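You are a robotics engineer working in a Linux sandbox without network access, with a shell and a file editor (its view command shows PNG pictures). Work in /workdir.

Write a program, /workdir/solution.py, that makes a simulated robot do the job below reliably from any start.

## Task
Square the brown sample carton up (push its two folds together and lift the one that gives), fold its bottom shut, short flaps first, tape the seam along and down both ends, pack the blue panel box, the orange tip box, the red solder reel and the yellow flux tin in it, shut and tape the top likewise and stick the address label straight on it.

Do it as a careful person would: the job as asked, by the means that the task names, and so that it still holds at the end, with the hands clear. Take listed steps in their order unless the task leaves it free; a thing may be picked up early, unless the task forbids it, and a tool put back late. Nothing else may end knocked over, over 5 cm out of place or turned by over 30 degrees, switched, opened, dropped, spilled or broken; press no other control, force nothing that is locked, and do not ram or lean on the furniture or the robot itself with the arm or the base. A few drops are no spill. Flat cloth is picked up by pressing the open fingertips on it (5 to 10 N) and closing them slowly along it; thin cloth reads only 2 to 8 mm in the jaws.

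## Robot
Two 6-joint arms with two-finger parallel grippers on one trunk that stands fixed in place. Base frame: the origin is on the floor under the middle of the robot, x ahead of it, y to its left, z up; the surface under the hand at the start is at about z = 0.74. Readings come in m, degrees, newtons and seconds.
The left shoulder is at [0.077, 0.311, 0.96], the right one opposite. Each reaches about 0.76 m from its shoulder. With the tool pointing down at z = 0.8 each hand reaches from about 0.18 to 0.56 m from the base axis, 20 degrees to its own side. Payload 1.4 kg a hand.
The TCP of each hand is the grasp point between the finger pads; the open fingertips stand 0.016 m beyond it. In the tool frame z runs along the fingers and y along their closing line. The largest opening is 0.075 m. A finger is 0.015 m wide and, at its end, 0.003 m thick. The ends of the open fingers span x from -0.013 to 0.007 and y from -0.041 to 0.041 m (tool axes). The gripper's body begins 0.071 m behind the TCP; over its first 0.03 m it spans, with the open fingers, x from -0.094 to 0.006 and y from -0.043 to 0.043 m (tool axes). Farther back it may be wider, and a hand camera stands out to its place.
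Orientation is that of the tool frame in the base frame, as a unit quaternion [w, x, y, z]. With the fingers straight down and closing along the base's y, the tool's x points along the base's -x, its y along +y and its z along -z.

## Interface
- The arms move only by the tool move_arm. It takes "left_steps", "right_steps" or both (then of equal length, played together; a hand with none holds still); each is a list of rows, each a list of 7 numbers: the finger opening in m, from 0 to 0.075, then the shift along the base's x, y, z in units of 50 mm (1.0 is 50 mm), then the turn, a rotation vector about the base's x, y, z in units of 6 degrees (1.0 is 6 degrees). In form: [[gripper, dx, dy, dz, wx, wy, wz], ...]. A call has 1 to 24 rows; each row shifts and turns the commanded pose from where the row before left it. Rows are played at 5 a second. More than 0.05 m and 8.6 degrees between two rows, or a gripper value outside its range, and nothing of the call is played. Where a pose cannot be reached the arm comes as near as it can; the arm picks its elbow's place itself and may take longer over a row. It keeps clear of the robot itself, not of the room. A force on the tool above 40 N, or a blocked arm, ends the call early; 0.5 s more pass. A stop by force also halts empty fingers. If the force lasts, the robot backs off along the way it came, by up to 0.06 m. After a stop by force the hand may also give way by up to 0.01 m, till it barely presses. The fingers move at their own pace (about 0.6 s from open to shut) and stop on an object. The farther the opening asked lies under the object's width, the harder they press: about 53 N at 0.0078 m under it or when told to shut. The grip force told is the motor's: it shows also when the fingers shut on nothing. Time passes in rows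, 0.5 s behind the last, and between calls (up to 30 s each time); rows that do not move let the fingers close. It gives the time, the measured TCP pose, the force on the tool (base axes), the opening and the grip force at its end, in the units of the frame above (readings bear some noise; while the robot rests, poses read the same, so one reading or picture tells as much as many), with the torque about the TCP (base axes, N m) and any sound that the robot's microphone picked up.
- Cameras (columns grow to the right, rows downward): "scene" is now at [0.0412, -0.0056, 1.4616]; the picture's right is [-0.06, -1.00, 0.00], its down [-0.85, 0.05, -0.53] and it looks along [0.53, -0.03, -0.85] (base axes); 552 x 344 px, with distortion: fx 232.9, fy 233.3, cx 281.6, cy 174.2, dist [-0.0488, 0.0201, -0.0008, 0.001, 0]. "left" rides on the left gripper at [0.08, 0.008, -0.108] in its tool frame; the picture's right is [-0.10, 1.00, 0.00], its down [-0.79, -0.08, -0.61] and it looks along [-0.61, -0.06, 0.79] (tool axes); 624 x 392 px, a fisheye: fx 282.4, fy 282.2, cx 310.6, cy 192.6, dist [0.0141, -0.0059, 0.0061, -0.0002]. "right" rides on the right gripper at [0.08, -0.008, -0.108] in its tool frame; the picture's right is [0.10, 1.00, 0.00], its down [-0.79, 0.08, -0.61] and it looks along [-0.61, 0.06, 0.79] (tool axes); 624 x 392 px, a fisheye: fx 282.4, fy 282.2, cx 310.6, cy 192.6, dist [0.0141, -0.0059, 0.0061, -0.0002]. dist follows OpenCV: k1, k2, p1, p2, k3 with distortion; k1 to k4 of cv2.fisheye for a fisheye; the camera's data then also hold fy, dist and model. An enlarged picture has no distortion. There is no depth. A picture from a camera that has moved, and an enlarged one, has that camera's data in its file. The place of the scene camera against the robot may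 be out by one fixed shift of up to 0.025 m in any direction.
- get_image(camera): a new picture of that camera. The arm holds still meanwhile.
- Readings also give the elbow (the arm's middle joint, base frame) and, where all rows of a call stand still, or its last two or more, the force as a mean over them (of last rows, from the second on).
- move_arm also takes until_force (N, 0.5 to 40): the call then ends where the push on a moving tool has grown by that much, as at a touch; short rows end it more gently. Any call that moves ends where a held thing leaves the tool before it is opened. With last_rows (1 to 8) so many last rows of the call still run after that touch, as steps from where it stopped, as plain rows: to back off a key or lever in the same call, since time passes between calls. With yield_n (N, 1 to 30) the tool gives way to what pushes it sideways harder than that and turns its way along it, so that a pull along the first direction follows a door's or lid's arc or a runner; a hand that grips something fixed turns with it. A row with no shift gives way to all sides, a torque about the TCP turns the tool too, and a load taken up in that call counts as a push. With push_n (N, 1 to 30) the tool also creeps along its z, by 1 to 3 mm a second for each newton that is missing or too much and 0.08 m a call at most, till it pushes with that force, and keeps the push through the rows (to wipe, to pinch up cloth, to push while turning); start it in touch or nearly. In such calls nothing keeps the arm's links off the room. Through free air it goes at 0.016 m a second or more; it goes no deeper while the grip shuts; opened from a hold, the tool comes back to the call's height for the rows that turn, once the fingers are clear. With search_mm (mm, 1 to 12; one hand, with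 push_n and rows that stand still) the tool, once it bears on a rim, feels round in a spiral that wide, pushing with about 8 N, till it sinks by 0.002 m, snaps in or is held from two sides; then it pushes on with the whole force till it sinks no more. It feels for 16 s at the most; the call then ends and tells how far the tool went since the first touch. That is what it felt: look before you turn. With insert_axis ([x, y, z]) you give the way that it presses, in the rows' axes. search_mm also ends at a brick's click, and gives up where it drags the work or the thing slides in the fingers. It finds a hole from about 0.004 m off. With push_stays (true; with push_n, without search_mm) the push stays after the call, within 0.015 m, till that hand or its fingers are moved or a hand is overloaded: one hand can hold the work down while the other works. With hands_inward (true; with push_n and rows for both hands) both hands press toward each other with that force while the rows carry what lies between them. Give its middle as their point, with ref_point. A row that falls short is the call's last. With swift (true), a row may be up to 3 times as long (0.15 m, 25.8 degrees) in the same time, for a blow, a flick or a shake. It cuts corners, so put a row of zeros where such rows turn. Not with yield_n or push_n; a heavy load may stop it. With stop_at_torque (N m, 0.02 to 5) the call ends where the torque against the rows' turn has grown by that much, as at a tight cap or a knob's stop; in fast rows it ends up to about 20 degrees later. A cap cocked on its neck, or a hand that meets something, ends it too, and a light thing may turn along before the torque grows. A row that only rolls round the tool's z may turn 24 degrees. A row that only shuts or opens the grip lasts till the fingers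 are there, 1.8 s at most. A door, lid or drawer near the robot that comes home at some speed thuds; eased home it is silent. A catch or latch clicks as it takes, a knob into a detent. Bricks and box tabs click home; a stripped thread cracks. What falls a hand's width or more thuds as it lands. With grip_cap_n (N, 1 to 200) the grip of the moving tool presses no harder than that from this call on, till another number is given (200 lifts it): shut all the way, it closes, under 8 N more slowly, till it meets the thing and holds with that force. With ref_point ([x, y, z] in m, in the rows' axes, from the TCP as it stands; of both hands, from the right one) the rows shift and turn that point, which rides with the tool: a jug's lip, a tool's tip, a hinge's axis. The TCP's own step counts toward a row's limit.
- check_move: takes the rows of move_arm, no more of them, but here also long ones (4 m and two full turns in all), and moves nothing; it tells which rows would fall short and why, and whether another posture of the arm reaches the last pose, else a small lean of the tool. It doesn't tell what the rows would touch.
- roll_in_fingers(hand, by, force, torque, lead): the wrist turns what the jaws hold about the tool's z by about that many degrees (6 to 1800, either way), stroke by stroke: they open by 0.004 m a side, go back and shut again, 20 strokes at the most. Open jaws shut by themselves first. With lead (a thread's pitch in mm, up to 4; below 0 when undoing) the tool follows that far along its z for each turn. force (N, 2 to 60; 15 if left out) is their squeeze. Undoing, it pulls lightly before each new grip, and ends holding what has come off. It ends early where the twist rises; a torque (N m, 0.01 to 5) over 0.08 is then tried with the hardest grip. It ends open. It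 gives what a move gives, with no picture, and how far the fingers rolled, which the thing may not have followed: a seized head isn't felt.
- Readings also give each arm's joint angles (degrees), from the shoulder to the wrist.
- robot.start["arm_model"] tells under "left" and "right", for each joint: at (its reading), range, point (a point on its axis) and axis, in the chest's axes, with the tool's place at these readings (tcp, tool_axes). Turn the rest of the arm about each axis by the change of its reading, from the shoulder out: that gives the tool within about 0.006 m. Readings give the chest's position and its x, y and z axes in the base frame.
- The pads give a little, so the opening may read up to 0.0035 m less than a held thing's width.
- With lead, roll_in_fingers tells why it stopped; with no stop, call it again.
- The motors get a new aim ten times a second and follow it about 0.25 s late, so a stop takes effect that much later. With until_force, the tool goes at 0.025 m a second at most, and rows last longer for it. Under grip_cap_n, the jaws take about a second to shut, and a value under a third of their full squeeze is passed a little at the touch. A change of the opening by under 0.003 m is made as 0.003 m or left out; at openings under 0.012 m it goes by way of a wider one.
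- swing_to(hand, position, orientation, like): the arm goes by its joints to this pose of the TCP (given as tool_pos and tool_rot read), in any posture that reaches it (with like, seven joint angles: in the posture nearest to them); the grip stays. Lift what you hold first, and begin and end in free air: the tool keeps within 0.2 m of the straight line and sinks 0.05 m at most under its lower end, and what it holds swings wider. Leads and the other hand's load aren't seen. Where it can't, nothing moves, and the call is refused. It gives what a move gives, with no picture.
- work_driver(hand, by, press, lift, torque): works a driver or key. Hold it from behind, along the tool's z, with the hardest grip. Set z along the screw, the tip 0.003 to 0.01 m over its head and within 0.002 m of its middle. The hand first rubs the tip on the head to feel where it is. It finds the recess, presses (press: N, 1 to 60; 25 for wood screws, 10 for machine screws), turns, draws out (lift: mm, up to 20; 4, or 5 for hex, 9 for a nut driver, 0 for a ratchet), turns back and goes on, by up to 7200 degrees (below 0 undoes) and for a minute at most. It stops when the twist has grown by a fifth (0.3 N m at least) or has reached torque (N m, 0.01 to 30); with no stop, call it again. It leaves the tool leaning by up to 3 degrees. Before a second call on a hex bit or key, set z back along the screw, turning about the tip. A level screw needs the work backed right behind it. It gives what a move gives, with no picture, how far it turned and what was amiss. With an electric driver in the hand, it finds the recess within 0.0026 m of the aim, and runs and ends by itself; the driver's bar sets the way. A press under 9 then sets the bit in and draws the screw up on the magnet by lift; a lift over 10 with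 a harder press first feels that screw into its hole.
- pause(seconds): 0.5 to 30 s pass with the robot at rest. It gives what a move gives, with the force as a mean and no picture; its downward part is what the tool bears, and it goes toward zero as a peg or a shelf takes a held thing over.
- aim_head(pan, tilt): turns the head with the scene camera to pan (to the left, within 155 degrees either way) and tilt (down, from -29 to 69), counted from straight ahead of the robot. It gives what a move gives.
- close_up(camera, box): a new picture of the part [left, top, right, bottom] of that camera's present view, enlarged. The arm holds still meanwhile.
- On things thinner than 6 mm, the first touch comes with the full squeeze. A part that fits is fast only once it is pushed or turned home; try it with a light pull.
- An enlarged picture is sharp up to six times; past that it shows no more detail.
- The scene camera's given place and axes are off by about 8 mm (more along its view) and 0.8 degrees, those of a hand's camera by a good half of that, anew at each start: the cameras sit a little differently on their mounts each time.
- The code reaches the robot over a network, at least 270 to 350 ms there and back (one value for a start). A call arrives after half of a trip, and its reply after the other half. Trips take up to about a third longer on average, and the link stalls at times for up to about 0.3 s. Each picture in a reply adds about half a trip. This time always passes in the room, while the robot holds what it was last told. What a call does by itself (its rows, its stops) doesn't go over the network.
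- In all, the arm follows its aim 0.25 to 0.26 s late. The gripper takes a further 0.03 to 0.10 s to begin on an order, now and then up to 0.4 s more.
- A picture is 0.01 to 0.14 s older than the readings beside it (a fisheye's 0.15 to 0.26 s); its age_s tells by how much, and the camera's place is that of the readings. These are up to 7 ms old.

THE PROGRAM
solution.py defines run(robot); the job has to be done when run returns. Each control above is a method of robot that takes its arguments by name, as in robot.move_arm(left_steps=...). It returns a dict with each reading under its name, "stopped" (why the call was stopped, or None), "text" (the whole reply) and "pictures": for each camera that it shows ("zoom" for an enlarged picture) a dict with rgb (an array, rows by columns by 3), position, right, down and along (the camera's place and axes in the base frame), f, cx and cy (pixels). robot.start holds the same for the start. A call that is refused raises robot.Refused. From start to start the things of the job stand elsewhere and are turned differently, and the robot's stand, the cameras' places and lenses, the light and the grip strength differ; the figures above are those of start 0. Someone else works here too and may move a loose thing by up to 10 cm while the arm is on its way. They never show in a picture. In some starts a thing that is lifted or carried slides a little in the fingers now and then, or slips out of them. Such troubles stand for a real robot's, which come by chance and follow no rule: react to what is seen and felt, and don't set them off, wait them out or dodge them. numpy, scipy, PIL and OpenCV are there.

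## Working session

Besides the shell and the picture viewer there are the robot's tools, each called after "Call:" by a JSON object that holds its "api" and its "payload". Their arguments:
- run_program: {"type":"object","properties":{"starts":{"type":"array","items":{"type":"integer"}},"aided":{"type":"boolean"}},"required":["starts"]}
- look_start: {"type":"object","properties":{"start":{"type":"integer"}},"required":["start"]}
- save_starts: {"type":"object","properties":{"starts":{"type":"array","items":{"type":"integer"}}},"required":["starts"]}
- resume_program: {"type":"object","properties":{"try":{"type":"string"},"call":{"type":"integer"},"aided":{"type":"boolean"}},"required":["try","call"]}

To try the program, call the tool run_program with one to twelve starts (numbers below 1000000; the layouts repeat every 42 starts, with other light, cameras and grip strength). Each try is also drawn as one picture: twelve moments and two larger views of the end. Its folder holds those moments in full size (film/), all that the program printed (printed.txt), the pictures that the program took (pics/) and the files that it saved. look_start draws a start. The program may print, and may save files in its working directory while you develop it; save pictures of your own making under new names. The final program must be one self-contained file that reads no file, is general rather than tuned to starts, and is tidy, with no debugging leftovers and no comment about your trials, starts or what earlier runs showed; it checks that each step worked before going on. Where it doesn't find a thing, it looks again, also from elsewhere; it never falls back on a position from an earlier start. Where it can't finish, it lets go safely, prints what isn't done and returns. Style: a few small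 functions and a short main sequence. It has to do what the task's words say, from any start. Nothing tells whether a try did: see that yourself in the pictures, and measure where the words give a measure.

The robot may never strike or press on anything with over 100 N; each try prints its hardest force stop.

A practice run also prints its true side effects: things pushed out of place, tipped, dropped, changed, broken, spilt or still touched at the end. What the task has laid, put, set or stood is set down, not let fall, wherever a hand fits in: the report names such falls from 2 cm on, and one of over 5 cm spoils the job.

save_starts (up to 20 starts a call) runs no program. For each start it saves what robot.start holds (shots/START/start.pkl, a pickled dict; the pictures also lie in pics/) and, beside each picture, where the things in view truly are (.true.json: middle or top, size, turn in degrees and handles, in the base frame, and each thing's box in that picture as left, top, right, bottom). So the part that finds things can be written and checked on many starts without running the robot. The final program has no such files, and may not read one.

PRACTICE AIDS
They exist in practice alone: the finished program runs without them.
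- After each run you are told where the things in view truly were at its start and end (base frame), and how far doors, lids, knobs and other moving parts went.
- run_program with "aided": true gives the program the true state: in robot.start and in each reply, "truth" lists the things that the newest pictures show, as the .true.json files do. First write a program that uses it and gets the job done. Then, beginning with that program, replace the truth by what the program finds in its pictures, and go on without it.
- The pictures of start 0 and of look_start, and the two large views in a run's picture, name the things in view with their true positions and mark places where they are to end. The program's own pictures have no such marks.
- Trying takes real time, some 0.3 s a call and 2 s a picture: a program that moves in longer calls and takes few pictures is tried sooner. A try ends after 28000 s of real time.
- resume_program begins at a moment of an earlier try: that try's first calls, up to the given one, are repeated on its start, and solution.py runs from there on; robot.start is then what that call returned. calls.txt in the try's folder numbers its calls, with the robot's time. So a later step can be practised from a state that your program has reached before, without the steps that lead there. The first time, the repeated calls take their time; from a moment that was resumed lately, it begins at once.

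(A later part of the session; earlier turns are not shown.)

```bash
cd /workdir; cat src/e_bench.py
```

```text
PARKED = {hand: Aim(vec(.25, .4 * s, .99), leaning(heading(-160 * s))) for hand, s in SIDE.items()}


class Bench:
    """What is known of the table and the things on it."""

    def __init__(self, arms):
        self.arms = arms
        self.fix = np.zeros(6)
        self.kinds = {GUN: Gun(), CARTON: Flat(), FEEDER: Feeder(), **ITEMS}
        self.spots = {}
        self.furniture = [Box(vec(.5, 0, .72), vec(.5, 1, .1)), Box(vec(.85, 0, .9), vec(.25, .35, .15)),
                          Box(vec(.5, .75, 1), vec(1, .2, 1))]
        self.park()
        arms.call('aim_head', pan=0, tilt=55)
        self.tables = {camera: table_colour(self.picture('get_image', camera=camera)) for camera in ('scene', *SIDE)}
        self.wide()

    def picture(self, name, **arguments):
        return next(iter(self.arms.call(name, **arguments)['pictures'].values()))

    def wide(self):
        self.whole = View(self.picture('get_image', camera='scene'), self.tables['scene'], self.fix)
        return self.whole

    def close(self, point, half):
        """An enlarged view that reaches `half` above and below the point."""
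        size = self.whole.colour.shape[::-1]
        half = vec(1.4, 1) * half * self.whole.matrix[0, 0] / ((point - self.whole.origin) @ self.whole.axes[:, 2])
        middle = np.clip(self.whole.project(point), half, size - half)
        box = [int(edge) for edge in (*(middle - half), *(middle + half))]
        self.detail = View(self.picture('close_up', camera='scene', box=box), self.tables['scene'], self.fix)
        return self.detail

    def from_hand(self, hand):
        return View(self.picture('get_image', camera=hand), self.tables[hand])

    def things(self, *but):
        return [box for name, spot in self.spots.items() if name not in but for box in self.kinds[name].boxes(spot)]

    def obstacles(self, *but):
        return self.furniture + self.things(*but)

    def go(self, stage, *but):
        """Takes the hands through free air to their aims; an idle hand that is in the way is parked first."""
        def apart(hand):
            return arms.apart(hand, joints(hand, stage[hand]), stage[hand].grip)

        arms, obstacles = self.arms, self.obstacles(*but)
        idle = set(SIDE) - set(arms.load)
        for hand in sorted(stage, key=apart, reverse=True):
            if OTHER[hand] in idle and (apart(hand) < .04 or arms.plan(hand, stage[hand], obstacles) is None):
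                arms.travel(OTHER[hand], PARKED[OTHER[hand]], obstacles)
            arms.travel(hand, stage[hand], obstacles)
            idle.discard(hand)

    def park(self, *hands):
        self.go({hand: PARKED[hand] for hand in hands or set(SIDE) - set(self.arms.load)})

    def calibrate(self):
        """Corrects the scene camera's pose by where it sees the fingertips."""
        sightings = []
        for pair in (((.28, .12, .86), (.5, -.1, .86)), ((.5, .1, .86), (.28, -.12, .86)),
                     ((.38, .05, .86), (.44, -.28, .86)), ((.38, .07, .97), (.38, -.07, .97)),
                     ((.5, .2, .89), (.38, -.03, .86))):
            self.go({hand: Aim(vec(*point), leaning(-X, 15, -SIDE[hand] * Y, 35)) for hand, point in zip(SIDE, pair)})
            view = self.close(np.mean(pair, 0), .18)
            for hand, s in SIDE.items():
                tcp, axes = self.arms.pose(hand)
                sightings.append((view, tcp + vec(.002, .007 * s, 0), axes))     # a leaning hand droops
        self.fix, agreeing = camera_fix(sightings)
        self.park()
        if agreeing < 6:
            raise Trouble('the scene camera does not see the fingertips')

    def survey(self):
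        """Finds the table's edges, the board at its back, the wall beside it, and all things."""
        top = self.wide().blobs('table', TABLE)[0]
        (self.near, self.right), (far, self.left) = np.percentile(top[:, :2], (.2, 99.8), axis=0)
        self.near += .005
        self.back = far - .21
        self.furniture = [Box(vec(self.near + .35, 0, TABLE - .1), vec(.36, 1, .1)),
                          Box(vec(far, (self.left + self.right) / 2, .9), vec(.21, .24, .16)),
                          Box(vec(.5, self.left + .22, 1), vec(1, .2, 1))]
        for name in self.kinds:
            self.find(name)

    def hiding(self, name):
        """The outlines of what else is known to stand about."""
        return [self.furniture[1].corners(), TRUNK[0].corners()] * (name != CARTON) + [
            solid for other, spot in self.spots.items() if other != name and self.kinds[other].size[2] > .01
            for _, solids in self.kinds[other].looks(spot) for solid in solids]

    def patches(self, name, view):
        """The places on the table where the view shows the thing's colour."""
        kind = self.kinds[name]
        middles = [np.median(patch, 0) for patch in view.blobs(kind.colour, TABLE + .7 * kind.size[2], self.hiding(name))]
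        return [Spot(x, y, 0) for x, y, _ in middles if self.near < x < self.back + .1 and self.right < y < self.left][:4]

    def match(self, name, view, guesses):
        """The spot near one of the guesses where the view shows this thing, or None."""
        kind, hiding = self.kinds[name], [] if view.fisheye else self.hiding(name)
        guesses = guesses + [guess._replace(bend=bend) for guess in guesses for bend in kind.bends]
        moves = [(.002, 0, 0, 0), (0, .002, 0, 0), *[(0, 0, .2 / kind.size[0], 0)] * bool(kind.period),
                 *[(0, 0, 0, 2), (*.005 * heading(guesses[0].yaw)[:2], 0, 2)] * bool(kind.bends)]

        def spot_of(values):
            return Spot(*values[:3], np.clip(values[3], min(kind.bends, default=0), max(kind.bends, default=0)))

        spot = spot_of(view.fit(lambda values: kind.looks(spot_of(values)), guesses, np.array(moves), hiding))
        shares = [[view.share(solids, colours, hiding) for colours in (own, 'table')]
                  for own, solids in kind.looks(spot) if kind.colour in own]
        if view.fisheye:                                # seen from low down, shiny things mirror the table
            return spot if all(own > .15 for own, _ in shares) else None
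        self.misfit = view.misfit(kind.looks(spot), hiding + [self.furniture[1].corners()])
        return spot if all(own > .2 and own > 2 * table for own, table in shares) and self.misfit < .25 else None

    def search(self, name, view):
        """Where the thing is in this view, however it is turned, or None."""
        last = self.spots.get(name, Spot(0, 0, -90))
        most = 30 if name == CARTON and name in self.spots else self.kinds[name].period // 2
        guesses = [Spot(place.x, place.y, last.yaw + turn, last.bend)
                   for place in self.patches(name, view) for turn in range(-most, most + 1, 15)]
        return self.match(name, view, guesses) if guesses else None

    def close_on(self, name, spot):
        size = self.kinds[name].size
        return self.close(spot.at(z=size[2] / 2), .06 + .45 * max(size))

    def sightings(self, name):
        """Tries where the thing was, then all over the table, then again with the arms out of the way."""
        if name in self.spots:
            yield self.match(name, self.close_on(name, self.spots[name]), [self.spots[name]])
            self.wide()
        for _ in range(2):
            for place in self.patches(name, self.whole):
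                yield self.search(name, self.close_on(name, place))
            self.park()
            self.wide()

    def find(self, name):
        spot = next(filter(None, self.sightings(name)), None)
        if spot is None:
            raise Trouble('the %s is nowhere to be seen' % name)
        self.spots[name] = spot
        return spot

    def approach(self, name, plan):
        """Goes to the first stage of plan(spot), afresh if the thing has moved by then. Returns the other stages."""
        for _ in range(4):
            spot = self.spots[name]
            stages = plan(spot)
            self.go(stages[0])
            if self.find(name).apart(spot) < .012:
                self.go({hand: aim for hand, aim in stages[0].items() if self.arms.aim[hand] is not aim})
                return stages[1:]
        raise Trouble('the %s does not stay in one place' % name)

    def holds(self, spot):
        """Whether the spot is well on the table."""
        return self.near + .06 < spot.x and self.right + .05 < spot.y < self.left - .06

    def room(self, points, *but):
        """How far the points are from the nearest thing."""
        balls = np.c_[points, np.zeros(len(points))]
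        return min(box.gap(balls).min() for box in self.furniture[1:] + self.things(*but))


def drag(bench, name, top, shift, press):
    """A fingertip presses on the thing's own point `top`, and slides the thing along the table."""
    def plan(spot):
        def way(hand, lean, turn):
            out = outward(hand, spot.at())
            aim = touching(spot.at(*top), leaning(spin(2, turn) @ -out, 0, out, lean), -Z)
            return [aim.moved(.05 * Z), aim.moved(.012 * Z), aim.pressing(-press * Z),
                    aim.moved(shift).pressing(-press * Z, .6 * press * unit(shift)),
                    aim.moved(shift).pressing(-press / 3 * Z), aim.moved(shift + .05 * Z)]
        return either(way, bench.obstacles(name), (15, 30, 42, 54, 66), (0, 45, -45))[0]

    near, *stages = bench.approach(name, plan)
    bench.arms.follow(near, within=.003)
    bench.arms.stroke(*stages)
    x, y, *rest = bench.spots[name]
    bench.spots[name] = Spot(x + shift[0], y + shift[1], *rest)
    bench.find(name)
```

```bash
cd /workdir; cat src/b_arms.py src/i_gun.py src/j_tape.py
```

```text
# ---------------------------------------------------------------- moving the arms

MOST_LEAD = vec(7, 7, 7, 25, 25, 12)
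MOST_LAG = .105                                         # farther behind its command, an arm counts as blocked


class Arms:
    """Moves the soft arms: by checked ways through free air, and with feedback where they touch."""

    def __init__(self, robot):
        self.robot = robot
        self.reading = robot.start
        self.sent = {hand: (*self.pose(hand), min(.075, self.width(hand))) for hand in SIDE}
        self.lead = {hand: np.zeros(6) for hand in SIDE}       # how far the joints' commands run ahead
        self.aim = {}
        self.load = {}                                         # balls of what a hand holds
        self.unsure = set()                                    # hands whose commanded pose a stop has changed
        self.sounds = ''
        self.random = np.random.default_rng(0)

    def call(self, name, **arguments):
        reply = getattr(self.robot, name)(**arguments)
        if 't' in reply:
            self.reading = reply
            self.sounds += ''.join(line for line in reply['text'].split('\n') if line.startswith('heard'))
        return reply

    def pose(self, hand):
        return vec(*self.reading[hand + '_tool_pos']), from_quaternion(self.reading[hand + '_tool_rot'])

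    def point(self, hand, at=TIP):
        tcp, axes = self.pose(hand)
        return tcp + axes @ at

    def width(self, hand):
        return self.reading[hand + '_gripper_width']

    def play(self, paths, step, **options):
        """Runs each hand through its list of (tcp, axes, opening); False if that was cut short."""
        rows, poses = {hand: [] for hand in paths}, {hand: [] for hand in paths}
        last = {hand: self.sent[hand] for hand in paths}
        for stage in zip(*paths.values()):
            stage = dict(zip(paths, stage))
            moves = {hand: (to[0] - last[hand][0], rotvec(to[1] @ last[hand][1].T)) for hand, to in stage.items()}
            count = max(max(norm(shift), norm(turn) * .3) for shift, turn in moves.values()) // step + 1
            for hand, (shift, turn) in moves.items():
                tcp, axes, grip = last[hand]
                for part in np.arange(1, count + 1) / count:
                    opening = float(np.clip(grip + part * (stage[hand][2] - grip), 0, .075))
                    rows[hand].append([opening, *map(float, np.r_[shift / .05, np.degrees(turn) / 6] / count)])
                    poses[hand].append((tcp + part * shift, cv2.Rodrigues(part * turn)[0] @ axes, opening))
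            last = stage
        for first in range(0, len(rows[hand]), 24):
            reply = self.call('move_arm', **{h + '_steps': rows[h][first:first + 24] for h in paths}, **options)
            stopped = reply['stopped'] or 'out of reach' in reply['text']
            for hand in paths:
                end = poses[hand][:first + 24][-1]
                self.sent[hand] = (*self.pose(hand), end[2]) if stopped else end
            if stopped:
                self.unsure |= set(paths)
                return False
        return True

    def command(self, hand, aim):
        """The pose to ask for so that the hand comes to its aim and presses there."""
        q = joints(hand, aim)
        jac = jacobian(hand, q, aim.at)[:3]
        strain = jac.T @ (aim.push + aim.drag) / STIFFNESS
        strain = np.degrees(strain) / max(1, norm(jac @ strain) / MOST_LAG)
        return (*forward(hand, np.clip(q + self.lead[hand] + strain, LOW + .5, HIGH - .5))[:2], aim.grip)

    def glide(self, *stages, step=.015, **options):
        """Straight from one stage ({hand: aim}) to the next, without feedback."""
        self.aim.update(stages[-1])
        return self.play({hand: [self.command(hand, stage[hand]) for stage in stages] for hand in stages[0]},
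                         step, **options)

    def correct(self, hand, aim, limit):
        """Adds to the lead what the hand lags behind its aim, except along its push. Returns that lag."""
        tcp, axes = self.pose(hand)
        lag = shift = aim.point - tcp - axes @ aim.at
        jac = jacobian(hand, joints(hand, aim), aim.at)
        if aim.push.any():
            along = unit(aim.push)
            spring = along @ np.linalg.inv(jac[:3] / STIFFNESS @ jac[:3].T)
            shift = lag - along * (spring @ lag) / (spring @ along)
            lag = lag - along * (lag @ along)
        lead = self.lead[hand] + .8 * np.degrees(np.linalg.solve(jac, np.r_[shift, rotvec(aim.axes @ axes.T)]))
        force = np.linalg.lstsq(jac[:3].T / FRICTION[:, None], STIFFNESS * np.radians(lead) / FRICTION, rcond=None)[0]
        self.lead[hand] = lead / max(1, norm(force) / limit, *np.abs(lead) / MOST_LEAD)
        return norm(lag)

    def follow(self, *stages, within=.004, limit=14, tries=3, step=.012, most=1.):
        """From stage to stage with feedback, straining by `limit` newtons at most.

        False as soon as a hand is stopped, or stays farther than `most` from its aim.
        """
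        for stage in stages:
            for _ in range(tries):
                if not self.glide(stage, step=step):
                    return False
                lag = max(self.correct(hand, aim, limit) for hand, aim in stage.items())
                if lag < within:
                    break
            if lag > most:
                return False
        return True

    def feel(self, hand, aim):
        """Presses at the aim, and returns the shift along the push from there to where the hand comes to rest."""
        if not self.follow({hand: aim}, within=.003, limit=9, tries=1):
            raise Trouble('the %s arm was stopped' % hand)
        return unit(aim.push) * ((self.point(hand, aim.at) - aim.point) @ unit(aim.push))

    def shove(self, hand, aim, shift):
        """Pushes on from the aim, harder while nothing gives, till the hand has made this shift."""
        aim, along = aim.moved(self.feel(hand, aim)), unit(shift)
        push, gone = aim.push, 0.
        while gone < norm(shift) - .004 and norm(push) < 19:
            if not self.glide({hand: aim.moved((gone + .008) * along).pressing(push)}):
                break
            before, gone = gone, (self.point(hand, aim.at) - aim.point) @ along
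            push = push + 1.5 * unit(push) * (gone - before < .004)

    def grip(self, hand, width, **options):
        self.aim[hand] = self.aim[hand].opened(width)
        self.play({hand: [(*self.sent[hand][:2], width)]}, 1, **options)

    def let_go(self, hand, width, back=.06):
        """Eases off where the hand is, opens it, and draws it back along its fingers."""
        tcp, axes = self.pose(hand)
        self.lead[hand] = np.zeros(6)
        self.glide({hand: Aim(tcp, axes, self.aim[hand].grip, NONE)})
        self.grip(hand, width)
        self.glide({hand: self.aim[hand].moved(-back * axes[:, 2])})

    def withdraw(self, *hands, back=.09):
        """Eases off and draws the hands back along their fingers, all at once."""
        here = {hand: Aim(*self.pose(hand), self.aim[hand].grip, NONE) for hand in hands}
        self.lead.update({hand: np.zeros(6) for hand in hands})
        self.glide(here, {hand: aim.moved(-back * aim.axes[:, 2]) for hand, aim in here.items()})

    def stroke(self, *stages, step=.008):
        """Glides through the stages, and draws back if that is cut short."""
        done = self.glide(*stages, step=step)
        if not done:
            self.withdraw(*stages[0])
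        return done

    def wait(self, seconds):
        self.call('pause', seconds=seconds)

    def tool_balls(self, hand, width):
        return np.vstack([hand_balls(width), *([self.load[hand]] if hand in self.load else [])])

    def apart(self, hand, q, width):
        """The gap to the other arm, at each of the joint angles q."""
        other = OTHER[hand]
        balls = arm_balls(hand, q, self.tool_balls(hand, width))[..., None, :]
        still = arm_balls(other, inverse(other, *self.pose(other)), self.tool_balls(other, self.width(other)))
        return (np.linalg.norm(balls[..., :3] - still[:, :3], axis=-1) - balls[..., 3] - still[:, 3]).min((-1, -2))

    def clearance(self, hand, q, width, obstacles):
        """The least gap to the obstacles, the trunk and the other arm, at each of the joint angles q."""
        balls = arm_balls(hand, q, self.tool_balls(hand, width))
        return np.min([self.apart(hand, q, width), *(box.gap(balls).min(-1) for box in obstacles + TRUNK)], 0)

    def plan(self, hand, aim, obstacles):
        """A short way in joint angles that keeps off everything, or None."""
        start, goal = inverse(hand, *self.pose(hand)), joints(hand, aim)
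        width = max(aim.grip, self.width(hand))
        ends = self.clearance(hand, np.array([start, goal]), width, obstacles) - .004

        def route(vias):
            nodes = [start, *vias, goal]
            return np.vstack([np.linspace(a, b, int(np.abs((b - a) * vec(1, 1, 1, .6, .6, .4)).max() / 2.5) + 2)[1:]
                              for a, b in zip(nodes, nodes[1:])])

        def free(way, margin):
            run = np.linalg.norm(np.diff(forward(hand, way)[0], axis=0, prepend=self.pose(hand)[0][None]), axis=1).cumsum()
            need = np.minimum(margin, np.minimum(ends[0] + run / 6, ends[1] + (run[-1] - run) / 6))
            return all((self.clearance(hand, way[part], width, obstacles) > need[part]).all()
                       for part in (slice(2, None, 5), slice(None)))

        if free(route([]), .035):
            return route([])
        for margin, spread in ((.035, 12), (.03, 25), (.015, 15), (.015, 40)):
            tries = [np.clip(start + np.outer(np.sort(self.random.random(count)), goal - start)
                             + self.random.normal(0, spread, (count, 6)) - vec(0, spread / 2, 0, 0, 0, 0),
                             LOW + 5, HIGH - 5) for count in (1, 2) * 100]
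            for way in sorted(map(route, tries), key=len):
                if free(way, margin):
                    return way
        return None

    def travel(self, hand, aim, obstacles):
        """Takes one hand through free air to its aim."""
        for _ in range(3):
            way = self.plan(hand, aim, obstacles)
            if way is None:
                raise Trouble('no free way for the %s arm' % hand)
            self.lead[hand], self.aim[hand] = np.zeros(6), aim
            tcps, axes, _ = forward(hand, np.clip(way[::-2][::-1], LOW + .5, HIGH - .5))
            if self.play({hand: [(*pose, aim.grip) for pose in zip(tcps, axes)]}, .04):
                return self.settle(hand)
        raise Trouble('the %s arm was stopped on its way' % hand)

    def settle(self, hand):
        """After a stop, tells the robot afresh which pose is commanded."""
        if hand in self.unsure:
            tcp, axes, _ = self.sent[hand]
            try:
                self.call('swing_to', hand=hand, position=list(map(float, tcp)), orientation=to_quaternion(axes),
                          like=self.reading[hand + '_joint angles'])
                self.unsure.discard(hand)
            except self.robot.Refused:
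                pass


# ---------------------------------------------------------------- handling the tape gun

ROLLER, BALANCE, GUN_WEIGHT = vec(.141, -.05, .029), vec(.015, 0, .026), 4 * Z
GUN_BALLS = np.vstack([beads((-.14, -.017, .029), (-.02, -.017, .029), .018, 6),
                       beads((.09, -.03, .029), ROLLER, .026, 2),
                       np.c_[vec(.037, .0075, .029) + .028 * spin(2, np.arange(0, 360, 60))[..., 0], np.full(6, .031)]])
TO_MOVE = [Hold(vec(x, -.017, .029), frame(vec(sin(slant), 0, -cos(slant)), -X))
           for x, slant in ((-.06, 18), (-.068, 8), (-.076, 0), (-.088, -10))]
TO_TAPE = Hold(vec(-.05, -.017, .025), frame(vec(sin(10), 0, -cos(10)), X))     # the wrist half a turn round


def over_gun(hold, spot, height, grip=0.):
    return hold.aim(spot.at(*BALANCE) + height * Z, spot.axes, BALANCE, grip)


def holds_gun(bench):
    return .016 < bench.arms.width('right') < .03


def handle_seen(bench, spot):
    """The spot, shifted sideways to where the right hand's camera sees the handle."""
    points = np.vstack([spot.at(), *bench.from_hand('right').blobs('red', TABLE + .04)])
    x, y, _ = ((points - spot.at(0, -.017)) @ spot.axes).T
    handle = y[(abs(x + .06) < .025) & (abs(y) < .045)]
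    return spot.shifted(0, np.median(handle)) if len(handle) > 100 else spot


def take_gun(bench, hold):
    """Lifts the gun by its handle, and returns where it lay."""
    def over(spot, *heights):
        return [{'right': over_gun(hold, spot, height, .066)} for height in heights]

    arms = bench.arms
    for _ in range(4):
        arms.follow(*bench.approach(GUN, lambda spot: over(spot, .09, .05)), within=.003, limit=8)
        seen = handle_seen(bench, bench.spots[GUN])
        arms.follow(*over(seen, .045, 0), within=.004, limit=8, tries=2)
        arms.grip('right', 0)
        arms.wait(.5)
        if holds_gun(bench):
            spot = bench.spots.pop(GUN)
            arms.load['right'] = hold.load(GUN_BALLS)
            arms.glide(*({'right': over_gun(hold, seen, up).pressing(NONE, GUN_WEIGHT)} for up in (.01, .09)), step=.01)
            return spot
        arms.let_go('right', .06)
    raise Trouble('the tape gun cannot be gripped')


def put_gun(bench, hold, spot):
    arms = bench.arms
    above, near = ({'right': over_gun(hold, spot, up).pressing(NONE, GUN_WEIGHT)} for up in (.1, .025))
    bench.go(above)
    arms.follow(near)
    arms.glide({'right': over_gun(hold, spot, -.002)}, step=.005)
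    arms.let_go('right', .06, .08)
    del arms.load['right']
    bench.spots[GUN] = spot
    bench.find(GUN)


def gun_rest(bench):
    """A free spot off to the right, where the gun lies so that the hand can take it either way round."""
    def room(spot):
        balls = placed(GUN_BALLS, spot.at(), spot.axes)
        free = min(box.gap(balls).min() for box in bench.furniture[1:] + bench.things(GUN) + TRUNK)
        on_table = min(balls[4:, 0].min() - bench.near, balls[4:, 1].min() - bench.right) - .03
        aside = (np.linalg.norm((balls[:, :2] - (.42, 0)) * (.7, 1), axis=1) - balls[:, 3]).min()
        return min(free / .035, 1) + min(on_table / .02, 0) + 4 * min(aside, .34)

    def ease(spot):
        aims = [over_gun(hold, spot, up, .06) for hold in (TO_MOVE[1], TO_TAPE) for up in (0, .1)]
        return comfort('right', aims, bench.obstacles(GUN)).min()

    spots = [Spot(x, y, angle_of(x - .06, y + .3) + turn) for x in np.arange(.22, .56, .02)
             for y in np.arange(-.6, -.15, .025) for turn in (70, 85, 100, -70, -85, -100)]
    return max(sorted(spots, key=room)[-600:], key=lambda spot: room(spot) + 2 * min(ease(spot), .6))


def easiest_hold(bench, *spots):
    """The hold that suits the gun best at all these spots, and its score."""
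    scores = [comfort('right', [over_gun(hold, spot, up, .06) for spot in spots for up in (0, .09)],
                      bench.obstacles(GUN)).min().clip(max=.7) for hold in TO_MOVE]
    return TO_MOVE[np.argmax(scores)], max(scores)


def move_gun(bench, goal):
    for _ in range(3):
        if easiest_hold(bench, bench.spots[GUN])[1] < .4:
            drag(bench, GUN, vec(.037, .0075, .058), .045 * X, 12)      # the handle is too near the trunk
    hold = easiest_hold(bench, bench.spots[GUN], goal)[0]
    take_gun(bench, hold)
    put_gun(bench, hold, goal)


# ---------------------------------------------------------------- taping

def on_top(bench, spot, x=0., y=0., z=0.):
    return spot.at(x, y, bench.kinds[CARTON].rim + .0035 + z)


def holding_shut(bench, spot):
    """The left fingers, astride the seam toward its left end, close both long flaps and hold them down."""
    def way(hand, tilt):
        def aim(angle):
            width = min(.075, 2 * (.0765 - .056 * sin(angle) + .003 * cos(angle)))
            return Aim(on_top(bench, spot, -.075, 0, .056 * cos(angle)), leaning(-spot.axes[:, 0], tilt), width, TIP + .006 * X)
        return [aim(45).moved(.06 * Z), aim(45).moved(.01 * Z),
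                *(aim(angle).pressing(NONE, -5 * Z) for angle in (55, 65, 75, 85)), aim(90).pressing(-12 * Z)]
    return either(way, bench.obstacles(CARTON), (42, 34, 26), hands=['left'])[0]


def rolling(bench, spot, x, z, push=NONE):
    """The gun upright, its roller at this place over the seam."""
    axes = spot.axes @ np.column_stack([-Z, X, -Y])
    return TO_TAPE.aim(on_top(bench, spot, x, 0, z), axes, ROLLER).pressing(spot.axes @ push, GUN_WEIGHT)


def roller_error(bench):
    """The level shift from where the scene camera sees the held gun's roller to where the arm reads it."""
    arms = bench.arms
    roller, axes = arms.point('right', arms.aim['right'].at), arms.pose('right')[1] @ TO_TAPE.axes.T
    view, parts = bench.close(roller + .04 * Z, .12), Gun().looks(Spot(0, 0, 0))

    def looks(values):
        turned = rot(roller - view.origin, values[2]) @ axes
        return [(colours, [roller - vec(*values[:2], 0) + (solid - TABLE * Z - ROLLER) @ turned.T for solid in solids])
                for colours, solids in parts]

    guesses = list(product(np.linspace(-.03, .03, 5), np.linspace(-.03, .03, 5), [0]))
    values = view.fit(looks, guesses, np.array([(.002, 0, 0), (0, .002, 0), (0, 0, 1), (0, .002, 1), (0, .002, -1)]))
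    return vec(*values[:2], 0)


def roll_tape(bench, spot):
    """Rolls tape up the right end wall and along the seam to past its middle."""
    arms, error = bench.arms, np.zeros(3)

    def roll(x, z, push=NONE):
        aim = rolling(bench, spot, x, z, push).moved(error)
        if push.any():
            felt = arms.feel('right', aim)
            error[:] += felt
            if felt[2] < -.014:
                raise Trouble('the roller slid off the carton')
        elif not arms.follow({'right': aim}, within=.003, limit=9, tries=4):
            raise Trouble('the tape gun was stopped')

    roll(.175, -.015)
    error += roller_error(bench)
    for press in (6, 8, 9):
        roll(.15, -.055)
        arms.sounds = ''
        for part in (.3, .6):
            roll(.126, -.055, -part * press * X)
        for z in (-.055, -.055, -.045, -.035, -.025, -.015, -.008):
            roll(.126, z, -press * X)
        roll(.126, -.008, -X)
        if 'rip' in arms.sounds:
            break
    else:
        raise Trouble('the tape does not stick')
    roll(.128, .022)
    roll(.095, .022)
    for press in (2, 4):
        roll(.095, .0125, -press * Z)
    for x in np.linspace(.095, .012, 6):
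        roll(x, .0125, -6 * Z)
    with suppress(Trouble):                             # the left hand may be in the way
        for x in (-.005, -.022):
            roll(x, .0125, -6 * Z)


def lay_strip(bench):
    """One strip of tape while the left hand holds the flaps shut; whether the gun rolled all the way."""
    arms = bench.arms
    bring(bench, -40)
    bench.park('left')
    rest = take_gun(bench, TO_TAPE)
    try:
        bench.approach(CARTON, lambda spot: [{'right': rolling(bench, spot, .18, .03)}])
        arms.follow(*bench.approach(CARTON, lambda spot: holding_shut(bench, spot)), limit=12, tries=2)
        bench.spots[CARTON] = bench.spots[CARTON]._replace(bend=90)
        roll_tape(bench, bench.find(CARTON))
        rolled = True
    except Trouble as trouble:
        print('Taping:', trouble)
        rolled = False
    here = arms.aim['right']._replace(point=arms.point('right', arms.aim['right'].at), push=NONE)
    arms.lead['right'] = np.zeros(6)
    arms.glide(*({'right': here.moved(up * Z + .007 * bench.spots[CARTON].axes[:, 0])} for up in (.04, .135)))   # parts the tape
    arms.withdraw('left')
    put_gun(bench, TO_TAPE, rest)
    bench.park()
    bench.find(CARTON)
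    return rolled


def taped(bench):
    """Whether the seam differs in hue from the card beside it, all along its +x half."""
    spot = bench.spots[CARTON]
    view = bench.close_on(CARTON, spot)
    for x in np.linspace(0, .1, 6):
        card, *tape = (view.hue_at([on_top(bench, spot, x, y) for y in places]) for places in ((-.05, .05), [-.011], [.011]))
        if min(norm(hue - card) for hue in tape) < .1:
            return False
    return True


def tape_seam(bench):
    """Two strips, each from an end wall to past the middle."""
    for turn in (0, -180):
        bench.spots[CARTON] = bench.spots[CARTON].shifted(turn=turn)
        if not any(lay_strip(bench) and taped(bench) for _ in range(3)):
            raise Trouble('the seam is not taped')
```

```bash
cd /workdir; cat dev/x3.py dev/res dev/lg dev/sum; cat dev/dbg.py
```

```text
NAMES='aside square stand short long tape over pack short2 long2 tape2 label home'.split()
def shots(f):
    def g(b):
        f(b); shot(b,.17)
    return g
_ls=label_skew
def label_skew(b):
    r=_ls(b); t=D.fresh.get('address label',{}); log('   label skew',r,'true',t.get('centre'),t.get('yaw'),D.fresh.get('C',{}).get('yaw')); return r
def run(robot):
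    steps(robot,[(n,shots(f)) for n,(_,f) in zip(NAMES,STEPS)])
#!/bin/bash
# res "<run prefix>:<mark> ..." <runner files...>: solution.py that goes on from any of these marks
cd /workdir; P=$1; shift
python3 - $P <<'PY'
import sys,pickle,base64,glob
o=[]
for a in sys.argv[1:]:
    r,m=a.split(':'); R=sorted(glob.glob('runs/'+r+'*'))[0]
    n,blob,*t=pickle.load(open(R+'/state.pkl','rb'))[m]
    o.append((m,base64.b64encode(blob).decode())); print(R,m,'call',n)
open('dev/_state.py','w').write('RESUME=%r\n'%(o,))
PY
dev/mk dev/dbg.py dev/_state.py "$@"
#!/bin/bash
# lg <run prefix> <from mark or -> [lines]: the log from that mark on
cd /workdir; for d in runs/$1*; do echo $d; if [ "${2:--}" = - ]; then cat $d/log.txt; else sed -n "/== $2 /,\$p" $d/log.txt; fi | grep -v -E '^ +(File|D.tag|~|raise|steps|Traceback)|^Traceback|^$' | sed -E 's/ [a-z]{2,3}f=-?[01]\b//g; s/ +/ /g; s/\[ /[/g; s/ w 0.0( |$)/ /g; s/; the commanded pose is now the measured one//; s/ bw=[0-9]+//; s/ rw=[0-9]+//' | cut -c1-170 | head -${3:-60}; done
#!/bin/bash
# sum <run prefix> [lines]: marks, warnings and the end of each log
cd /workdir; for d in runs/$1*; do echo "$d: $(grep '^==' $d/log.txt | awk '{printf "%s:%s ",$2,$4}')"; grep -E '^  ! |PRINT|low comfort|taped|in carton|label skew' $d/log.txt | grep -v -E "heard: (snap|rip|snap, rip)'\]" | cut -c1-150 | sed -E 's/ +/ /g; s/move_arm //' | head -${3:-12}; sed -n "$(grep -n '^==' $d/log.txt | tail -1 | cut -d: -f1),\$p" $d/log.txt | grep -v -E '^  ! |^==|^ +(File|D.tag|~|raise|steps|f\(b|\^)|^Traceback|^$' | sed -E 's/ [a-z]{2,3}f=-?[01]\b//g; s/ +/ /g' | cut -c1-140 | tail -${2:-5}; done


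# ---- development hooks
import pickle, time, traceback
np.set_printoptions(precision=4, suppress=True, linewidth=220)
class D: n=0; warn=0; truth={}; fresh={}; pics=[]; hist={}; t=0; keep=0; tag=''
def log(*a):
    s=' '.join(str(np.round(x,4)) if isinstance(x,(np.ndarray,float)) else '(%.3f,%.3f,%.0f,%.0f)'%x if isinstance(x,Spot) else str(x) for x in a)
    open('log.txt','a').write(s+'\n')
def mm(v): return np.round(np.asarray(v)*1000).astype(int)
_call=Arms.call
def call(s,name,**k):
    r=_call(s,name,**k); D.n+=1; D.t=r.get('t',D.t)
    T={t['name'].replace('brown sample carton','C'):t for t in r.get('truth',[])}
    if r.get('pictures'):
        D.fresh=T; D.truth.update(T)
        if D.keep:
            for pic in r['pictures'].values(): D.pics.append(dict(n=D.n,tag=D.tag,pic=pic,truth=T,reading={k:v for k,v in s.reading.items() if k not in('pictures','text','truth','arm_model')}))
    extra=[l for l in r['text'].split('\n') if not l.startswith(('left_','right_','chest','head','t: ','left joints','right joints','truth','stops so far','hardest press'))]
    if extra and name not in('close_up','get_image') and extra!=['heard: rip']: D.warn+=1; D.warn<40 and log('  !',D.n,name,str(extra).replace('; the commanded pose is now the measured one','').replace(' (the readings are from after the stop)','').replace(', approached as far as the arm can','')[:200])
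    return r
Arms.call=call
def st(a,tag=''):
    o=[f'#{D.n} t={D.t}',tag]
    for h in SIDE:
        if h in a.aim: o+=[h[0].upper(),mm(a.point(h,a.aim[h].at)),'e',mm(a.point(h,a.aim[h].at)-a.aim[h].point),'F',np.round(a.reading[h+'_ft_force']).astype(int),'w',a.width(h)]
    log(*o)
def ct():
    c=D.fresh.get('C'); o=[]
    if c: o+=['C',c['centre'],c['yaw'],c['tilt']]
    o+=[''.join(w[0] for w in k.split()[1:])+'=%d'%t['now'] for k,t in sorted(D.fresh.items()) if 'now' in t]
    log('    true',*o)
def dump(): pickle.dump(D.pics,open('pics.pkl','wb'))
def true_spot(name,T=None):
    T=T or D.truth; t=T.get({CARTON:'C',GUN:'red tape gun'}.get(name,name))
    if not t: return None
    s=Spot(*t['centre'][:2],t['yaw'])
    return s.shifted(.075) if name==CARTON else s
def errors(b):
    o=[]
    for n,s in b.spots.items():
        t=true_spot(n); p=b.kinds[n].period
        o.append(n.split()[-1]+(' ?' if not t else ' %d,%d,%d'%(*mm(s.at()-t.at())[:2],wrap(s.yaw-t.yaw,p) if p else 0)))
    return ' | '.join(o)
def mark(b,name):
    a=b.arms; robot=a.robot; a.robot=None; a.reading={k:v for k,v in a.reading.items() if k not in('pictures','truth','arm_model')}
    w=b.whole; keep=w.colour,w.picture; w.hue=None; w.colour=np.zeros(w.colour.shape,np.uint8); w.picture={k:v for k,v in w.picture.items() if k!='rgb'}
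    det=b.__dict__.pop('detail',None)
    import io,zlib
    class P(pickle.Pickler):
        def persistent_id(s,o): return o.__name__ if isinstance(o,type) and globals().get(o.__name__) is o else None
    f=io.BytesIO(); P(f).dump((D.n,b)); D.hist[name]=(D.n,zlib.compress(f.getvalue())); a.robot=robot; w.colour,w.picture=keep; b.detail=det
    pickle.dump(D.hist,open('state.pkl','wb')); log('== %s  call %d  t=%.0f'%(name,D.n,D.t))
def unmark(blob,robot=None):
    import io,zlib
    class U(pickle.Unpickler):
        def persistent_load(s,n): return globals()[n]
    D.n,b=U(io.BytesIO(zlib.decompress(blob))).load(); b.arms.robot=robot; return b
def carton_truth(b):
    T=D.fresh; k=b.kinds[CARTON]; c=T.get('C')
    if not c: return None
    if isinstance(k,Flat): return true_spot(CARTON,T)
    if isinstance(k,Tube): return Spot(*c['centre'][:2],c['yaw'])
    t=T.get('C inside')
    if k is LYING or k==LYING: return Spot(*c['centre'][:2],wrap(c['yaw']+90,180)-90).shifted(0,-.0375)
    if 'C left wall' in T and 'C right wall' in T:
        l,r=vec(*T['C left wall']['centre']),vec(*T['C right wall']['centre']); return Spot(*((l+r)/2)[:2],angle_of(*(r-l)[:2]))
    if t: return Spot(*t['top'][:2],t['yaw'])
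_find=Bench.find
def find(b,name):
    s=_find(b,name); t=carton_truth(b) if name==CARTON else true_spot(name,D.fresh); p=b.kinds[name].period
    o=['#%d t=%.0f'%(D.n,D.t),'find',name.split()[-1],'(%.3f,%.3f,%.0f,%.0f)'%s,'m%.2f'%b.misfit]
    if t: o+=['err %d,%d,%d'%(*mm(s.at()-t.at())[:2],wrap(s.yaw-t.yaw,p) if p else 0)]
    if name==CARTON and D.fresh: o+=['tilt',D.fresh.get('C',{}).get('tilt')]+[''.join(w[0] for w in k.split()[1:])+'=%d'%t['now'] for k,t in sorted(D.fresh.items()) if 'now' in t]
    log(*o); return s
Bench.find=find
_match=Bench.match
def match(b,name,*a):
    s=_match(b,name,*a)
    if s is None: log('   no match',name,'m%.2f'%b.misfit)
    return s
Bench.match=match
def V(f,v=1):
    def g(b):
        D.verbose=v
        try: f(b)
        finally: D.verbose=0
    return g
_together=together
def together(way,*a,**k):
    r=_together(way,*a,**k)
    if r[1]<.4 and 'at_folds' not in way.__qualname__: log('  low comfort',way.__qualname__.split('.')[0],'%.2f'%r[1])
    return r
_either=either
def either(way,*a,**k):
    r=_either(way,*a,**k)
    if r[1]<.4 and 'grasping' not in way.__qualname__: log('  low comfort',way.__qualname__.split('.')[0],'%.2f'%r[1])
    return r
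def peek(b,tag='',point=None,half=.19):
    b.close(b.spots[CARTON].at(z=.1) if point is None else point,half); st(b.arms,tag); ct()
RESUME=None
def steps(robot,STEPS):
    import base64
    global RESUME
    t=time.time(); b=None; names=[n for n,_ in STEPS]
    try:
        if RESUME:
            def off(e):
                r=unmark(base64.b64decode(e[1])).arms.reading
                return sum(norm(vec(*r[k])-robot.start[k]) for k in('left_tool_pos','right_tool_pos'))+1e-4*abs(r['t']-robot.start.get('t',0))
            RESUME=min(RESUME,key=off)
            b=unmark(base64.b64decode(RESUME[1]),robot); b.arms.reading={**b.arms.reading,**robot.start}; STEPS=STEPS[names.index(RESUME[0])+1:] if RESUME[0] in names else STEPS
        else: b=Bench(Arms(robot)); b.calibrate(); b.survey(); log(b.fix,'edges',mm([b.near,b.back,b.left,b.right])); mark(b,'survey')
        for name,f in STEPS:
            D.tag=name; D.b=b; f(b); mark(b,name)
    except Exception: log(traceback.format_exc()[-700:])
    log('real %.0f sim %.0f calls %d'%(time.time()-t,D.t,D.n)); dump()
def why(hand,aims,obstacles,load=None):
    c=comfort(hand,aims,obstacles,load); i=int(c.argmin()); aim=aims[i]; q=joints(hand,aim); m=np.minimum(q-LOW,HIGH-q)
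    if m.min()/14<=c[i]+1e-6: return '%s[%d] %.2f J%d=%.0f'%(hand[0],i,c[i],m.argmin()+1,q[m.argmin()])
    best=min(obstacles+TRUNK,key=lambda box: comfort(hand,[aim],[box],load)[0]+1e-6*(box is not TRUNK[0])); tool=hand_balls(aim.grip)
    if load is not None: tool=np.vstack([tool,load])
    B=arm_balls(hand,q,tool); g=best.gap(B); k=int((g+np.r_[np.full(13,-.03),-np.minimum(.2*(TIP[2]-tool[:,2]),.022)]).argmin())
    return '%s[%d] %.2f %s gap %d to %s'%(hand[0],i,c[i],'link%d'%k if k<13 else 'tool%s'%mm(tool[k-13,:3]),g[k]*1000,mm(best.middle))
_glide=Arms.glide
def glide(a,*S,**k):
    if D.split and len(S)>1: return all([glide(a,s,**k) for s in S])
    r=_glide(a,*S,**k); s=S[-1]
    if D.verbose>1: D.b.close(D.b.spots[CARTON].at(z=.08),.2)
    if D.verbose:
        o=['#%d'%D.n]
        for h in s: o+=[h[0].upper(),mm(a.point(h,s[h].at)-s[h].point),np.round(a.reading[h+'_ft_force']).astype(int),'w%d'%(a.width(h)*1000)]
        for h in s if D.joints else (): o+=['q',np.round(joints(h,s[h])).astype(int),np.round(np.delete(a.reading[h+'_joint angles'],2)).astype(int),'lead',np.round(a.lead[h],1)]
        if D.verbose>1: o+=[mm(D.fresh.get('C',{}).get('centre',[0,0])[:2]),D.fresh.get('C',{}).get('yaw'),D.fresh.get('C',{}).get('tilt')]+[''.join(w[0] for w in k.split()[1:])+'=%d'%t['now'] for k,t in sorted(D.fresh.items()) if 'now' in t and abs(t['now'])>1.5]
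        if D.zs: o+=['%s=%d'%(''.join(w[0] for w in k.split()),round(t['centre'][2]*1000-740)) for k,t in sorted(D.fresh.items()) if k.startswith('C ') and 'centre' in t]
        log(*o)
    return r
Arms.glide=glide; D.verbose=0; D.joints=0; D.split=0; D.zs=0
def overlay(view,looks,name):
    im=view.picture['rgb'][...,::-1].copy()
    for c,solids in looks:
        for s in solids: cv2.polylines(im,[cv2.convexHull(view.project(s).astype(np.int32))],True,(0,255,0),1)
    cv2.imwrite(name,im)
_fit=View.fit
def fit(v,looks,*a):
    r=_fit(v,looks,*a)
    if 'roller_error' in looks.__qualname__: overlay(v,looks(r),'ov%d.png'%D.n); log('   roller',mm(r[:2]),r[2])
    return r
View.fit=fit
def flip(b): b.spots[CARTON]=b.spots[CARTON].shifted(turn=-180)
def shot(b,half=.13): b.close(b.spots[CARTON].at(z=.12),half); cv2.imwrite('shot%d.png'%D.n,b.detail.picture['rgb'][...,::-1])
_unmark=unmark
def unmark(blob,robot=None):
    b=_unmark(blob,robot)
    b.kinds.update({k:v for k,v in ITEMS.items()})
    if robot and not hasattr(b,'tables'):
        b.tables={'scene':b.table,**{h:table_colour(robot.get_image(camera=h)['pictures'][h]) for h in SIDE}}; D.n+=2
    return b
_m2=Bench.match
def m2(b,name,view,g):
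    s=_m2(b,name,view,g)
    if view.fisheye:
        overlay(view,b.kinds[name].looks(s or g[0]),'ov%d.png'%D.n)
        if s: log('   hand sees',name.split()[0],mm(s.at()-g[0].at())[:2],'%.0f m%.2f'%(s.yaw-g[0].yaw,b.misfit))
    return s
Bench.match=m2
_lic=lies_in_carton
def lies_in_carton(b,h,name):
    r=_lic(b,h,name); t=D.fresh.get(name); sp=b.spots[CARTON]
    log('   in carton',name.split()[0],r,*([mm((vec(*t['centre'])-sp.at())@sp.axes),'yaw %.0f'%wrap(t['yaw']-sp.yaw,180),'tilt',t.get('tilt')] if t else [])); return r
_taped=taped
def taped(b):
    r=_taped(b); sp=b.spots[CARTON]; v=b.detail
    log('   taped',r,[int(100*min(norm(v.hue_at([on_top(b,sp,x,y)])-v.hue_at([on_top(b,sp,x,s) for s in(-.05,.05)])) for y in(-.011,.011))) for x in np.linspace(-.1,.1,11)]); return r
_g2=Arms.glide
def g2(a,*S,**k):
    n=len(a.sounds); r=_g2(a,*S,**k)
    if D.roll and 'right' in S[-1]:
        aim=S[-1]['right']; sp=D.b.spots[CARTON]; o=on_top(D.b,sp); A=sp.axes; x=[]
        if D.roll>1:
            D.b.close(sp.at(.1,0,D.b.kinds[CARTON].rim),.09); cv2.imwrite('r%d.png'%D.n,D.b.detail.picture['rgb'][...,::-1]); c=carton_truth(D.b); g=D.fresh.get('red tape gun')
            x=['C',mm((c.at()-sp.at())@A)[:2] if c else '','G',mm((vec(*g['centre'])-o)@A) if g else '']
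        log('#%d'%D.n,'aim',mm((aim.point-o)@A),'at',mm((a.point('right',aim.at)-o)@A),'F',np.round(vec(*a.reading['right_ft_force'])@A).astype(int),a.sounds[n:].replace('heard: ',''),*x)
    return r
Arms.glide=g2; D.roll=0; D.rollv=0
_rt=roll_tape
def roll_tape(b,s):
    D.roll=D.rollv
    try: return _rt(b,s)
    finally: D.roll=0
_print=print
def print(*a): log('  PRINT',*a); _print(*a)
_hs=handle_seen
def handle_seen(b,s):
    r=_hs(b,s); log('   handle seen',mm((r.at()-s.at())@s.axes)[1]); return r
_sc=scooping
def scooping(b,f):
    r=_sc(b,f)
    if f is not b.spots[FEEDER]: return r
    pass; a=r[0][2]['left'].axes; log('   scoop %.2f'%r[1],'slope %.0f'%np.degrees(np.arccos(abs(a[2,1]))),np.round(r[2].axes[:,(0,2)].T,1)[:,:2].ravel()); return r
_hl=holds_label
def holds_label(b,h):
    r=_hl(b,h); t=D.fresh.get('address label',{}); log('   holds label',r,t.get('centre'),t.get('yaw'),t.get('tilt')); return r
```

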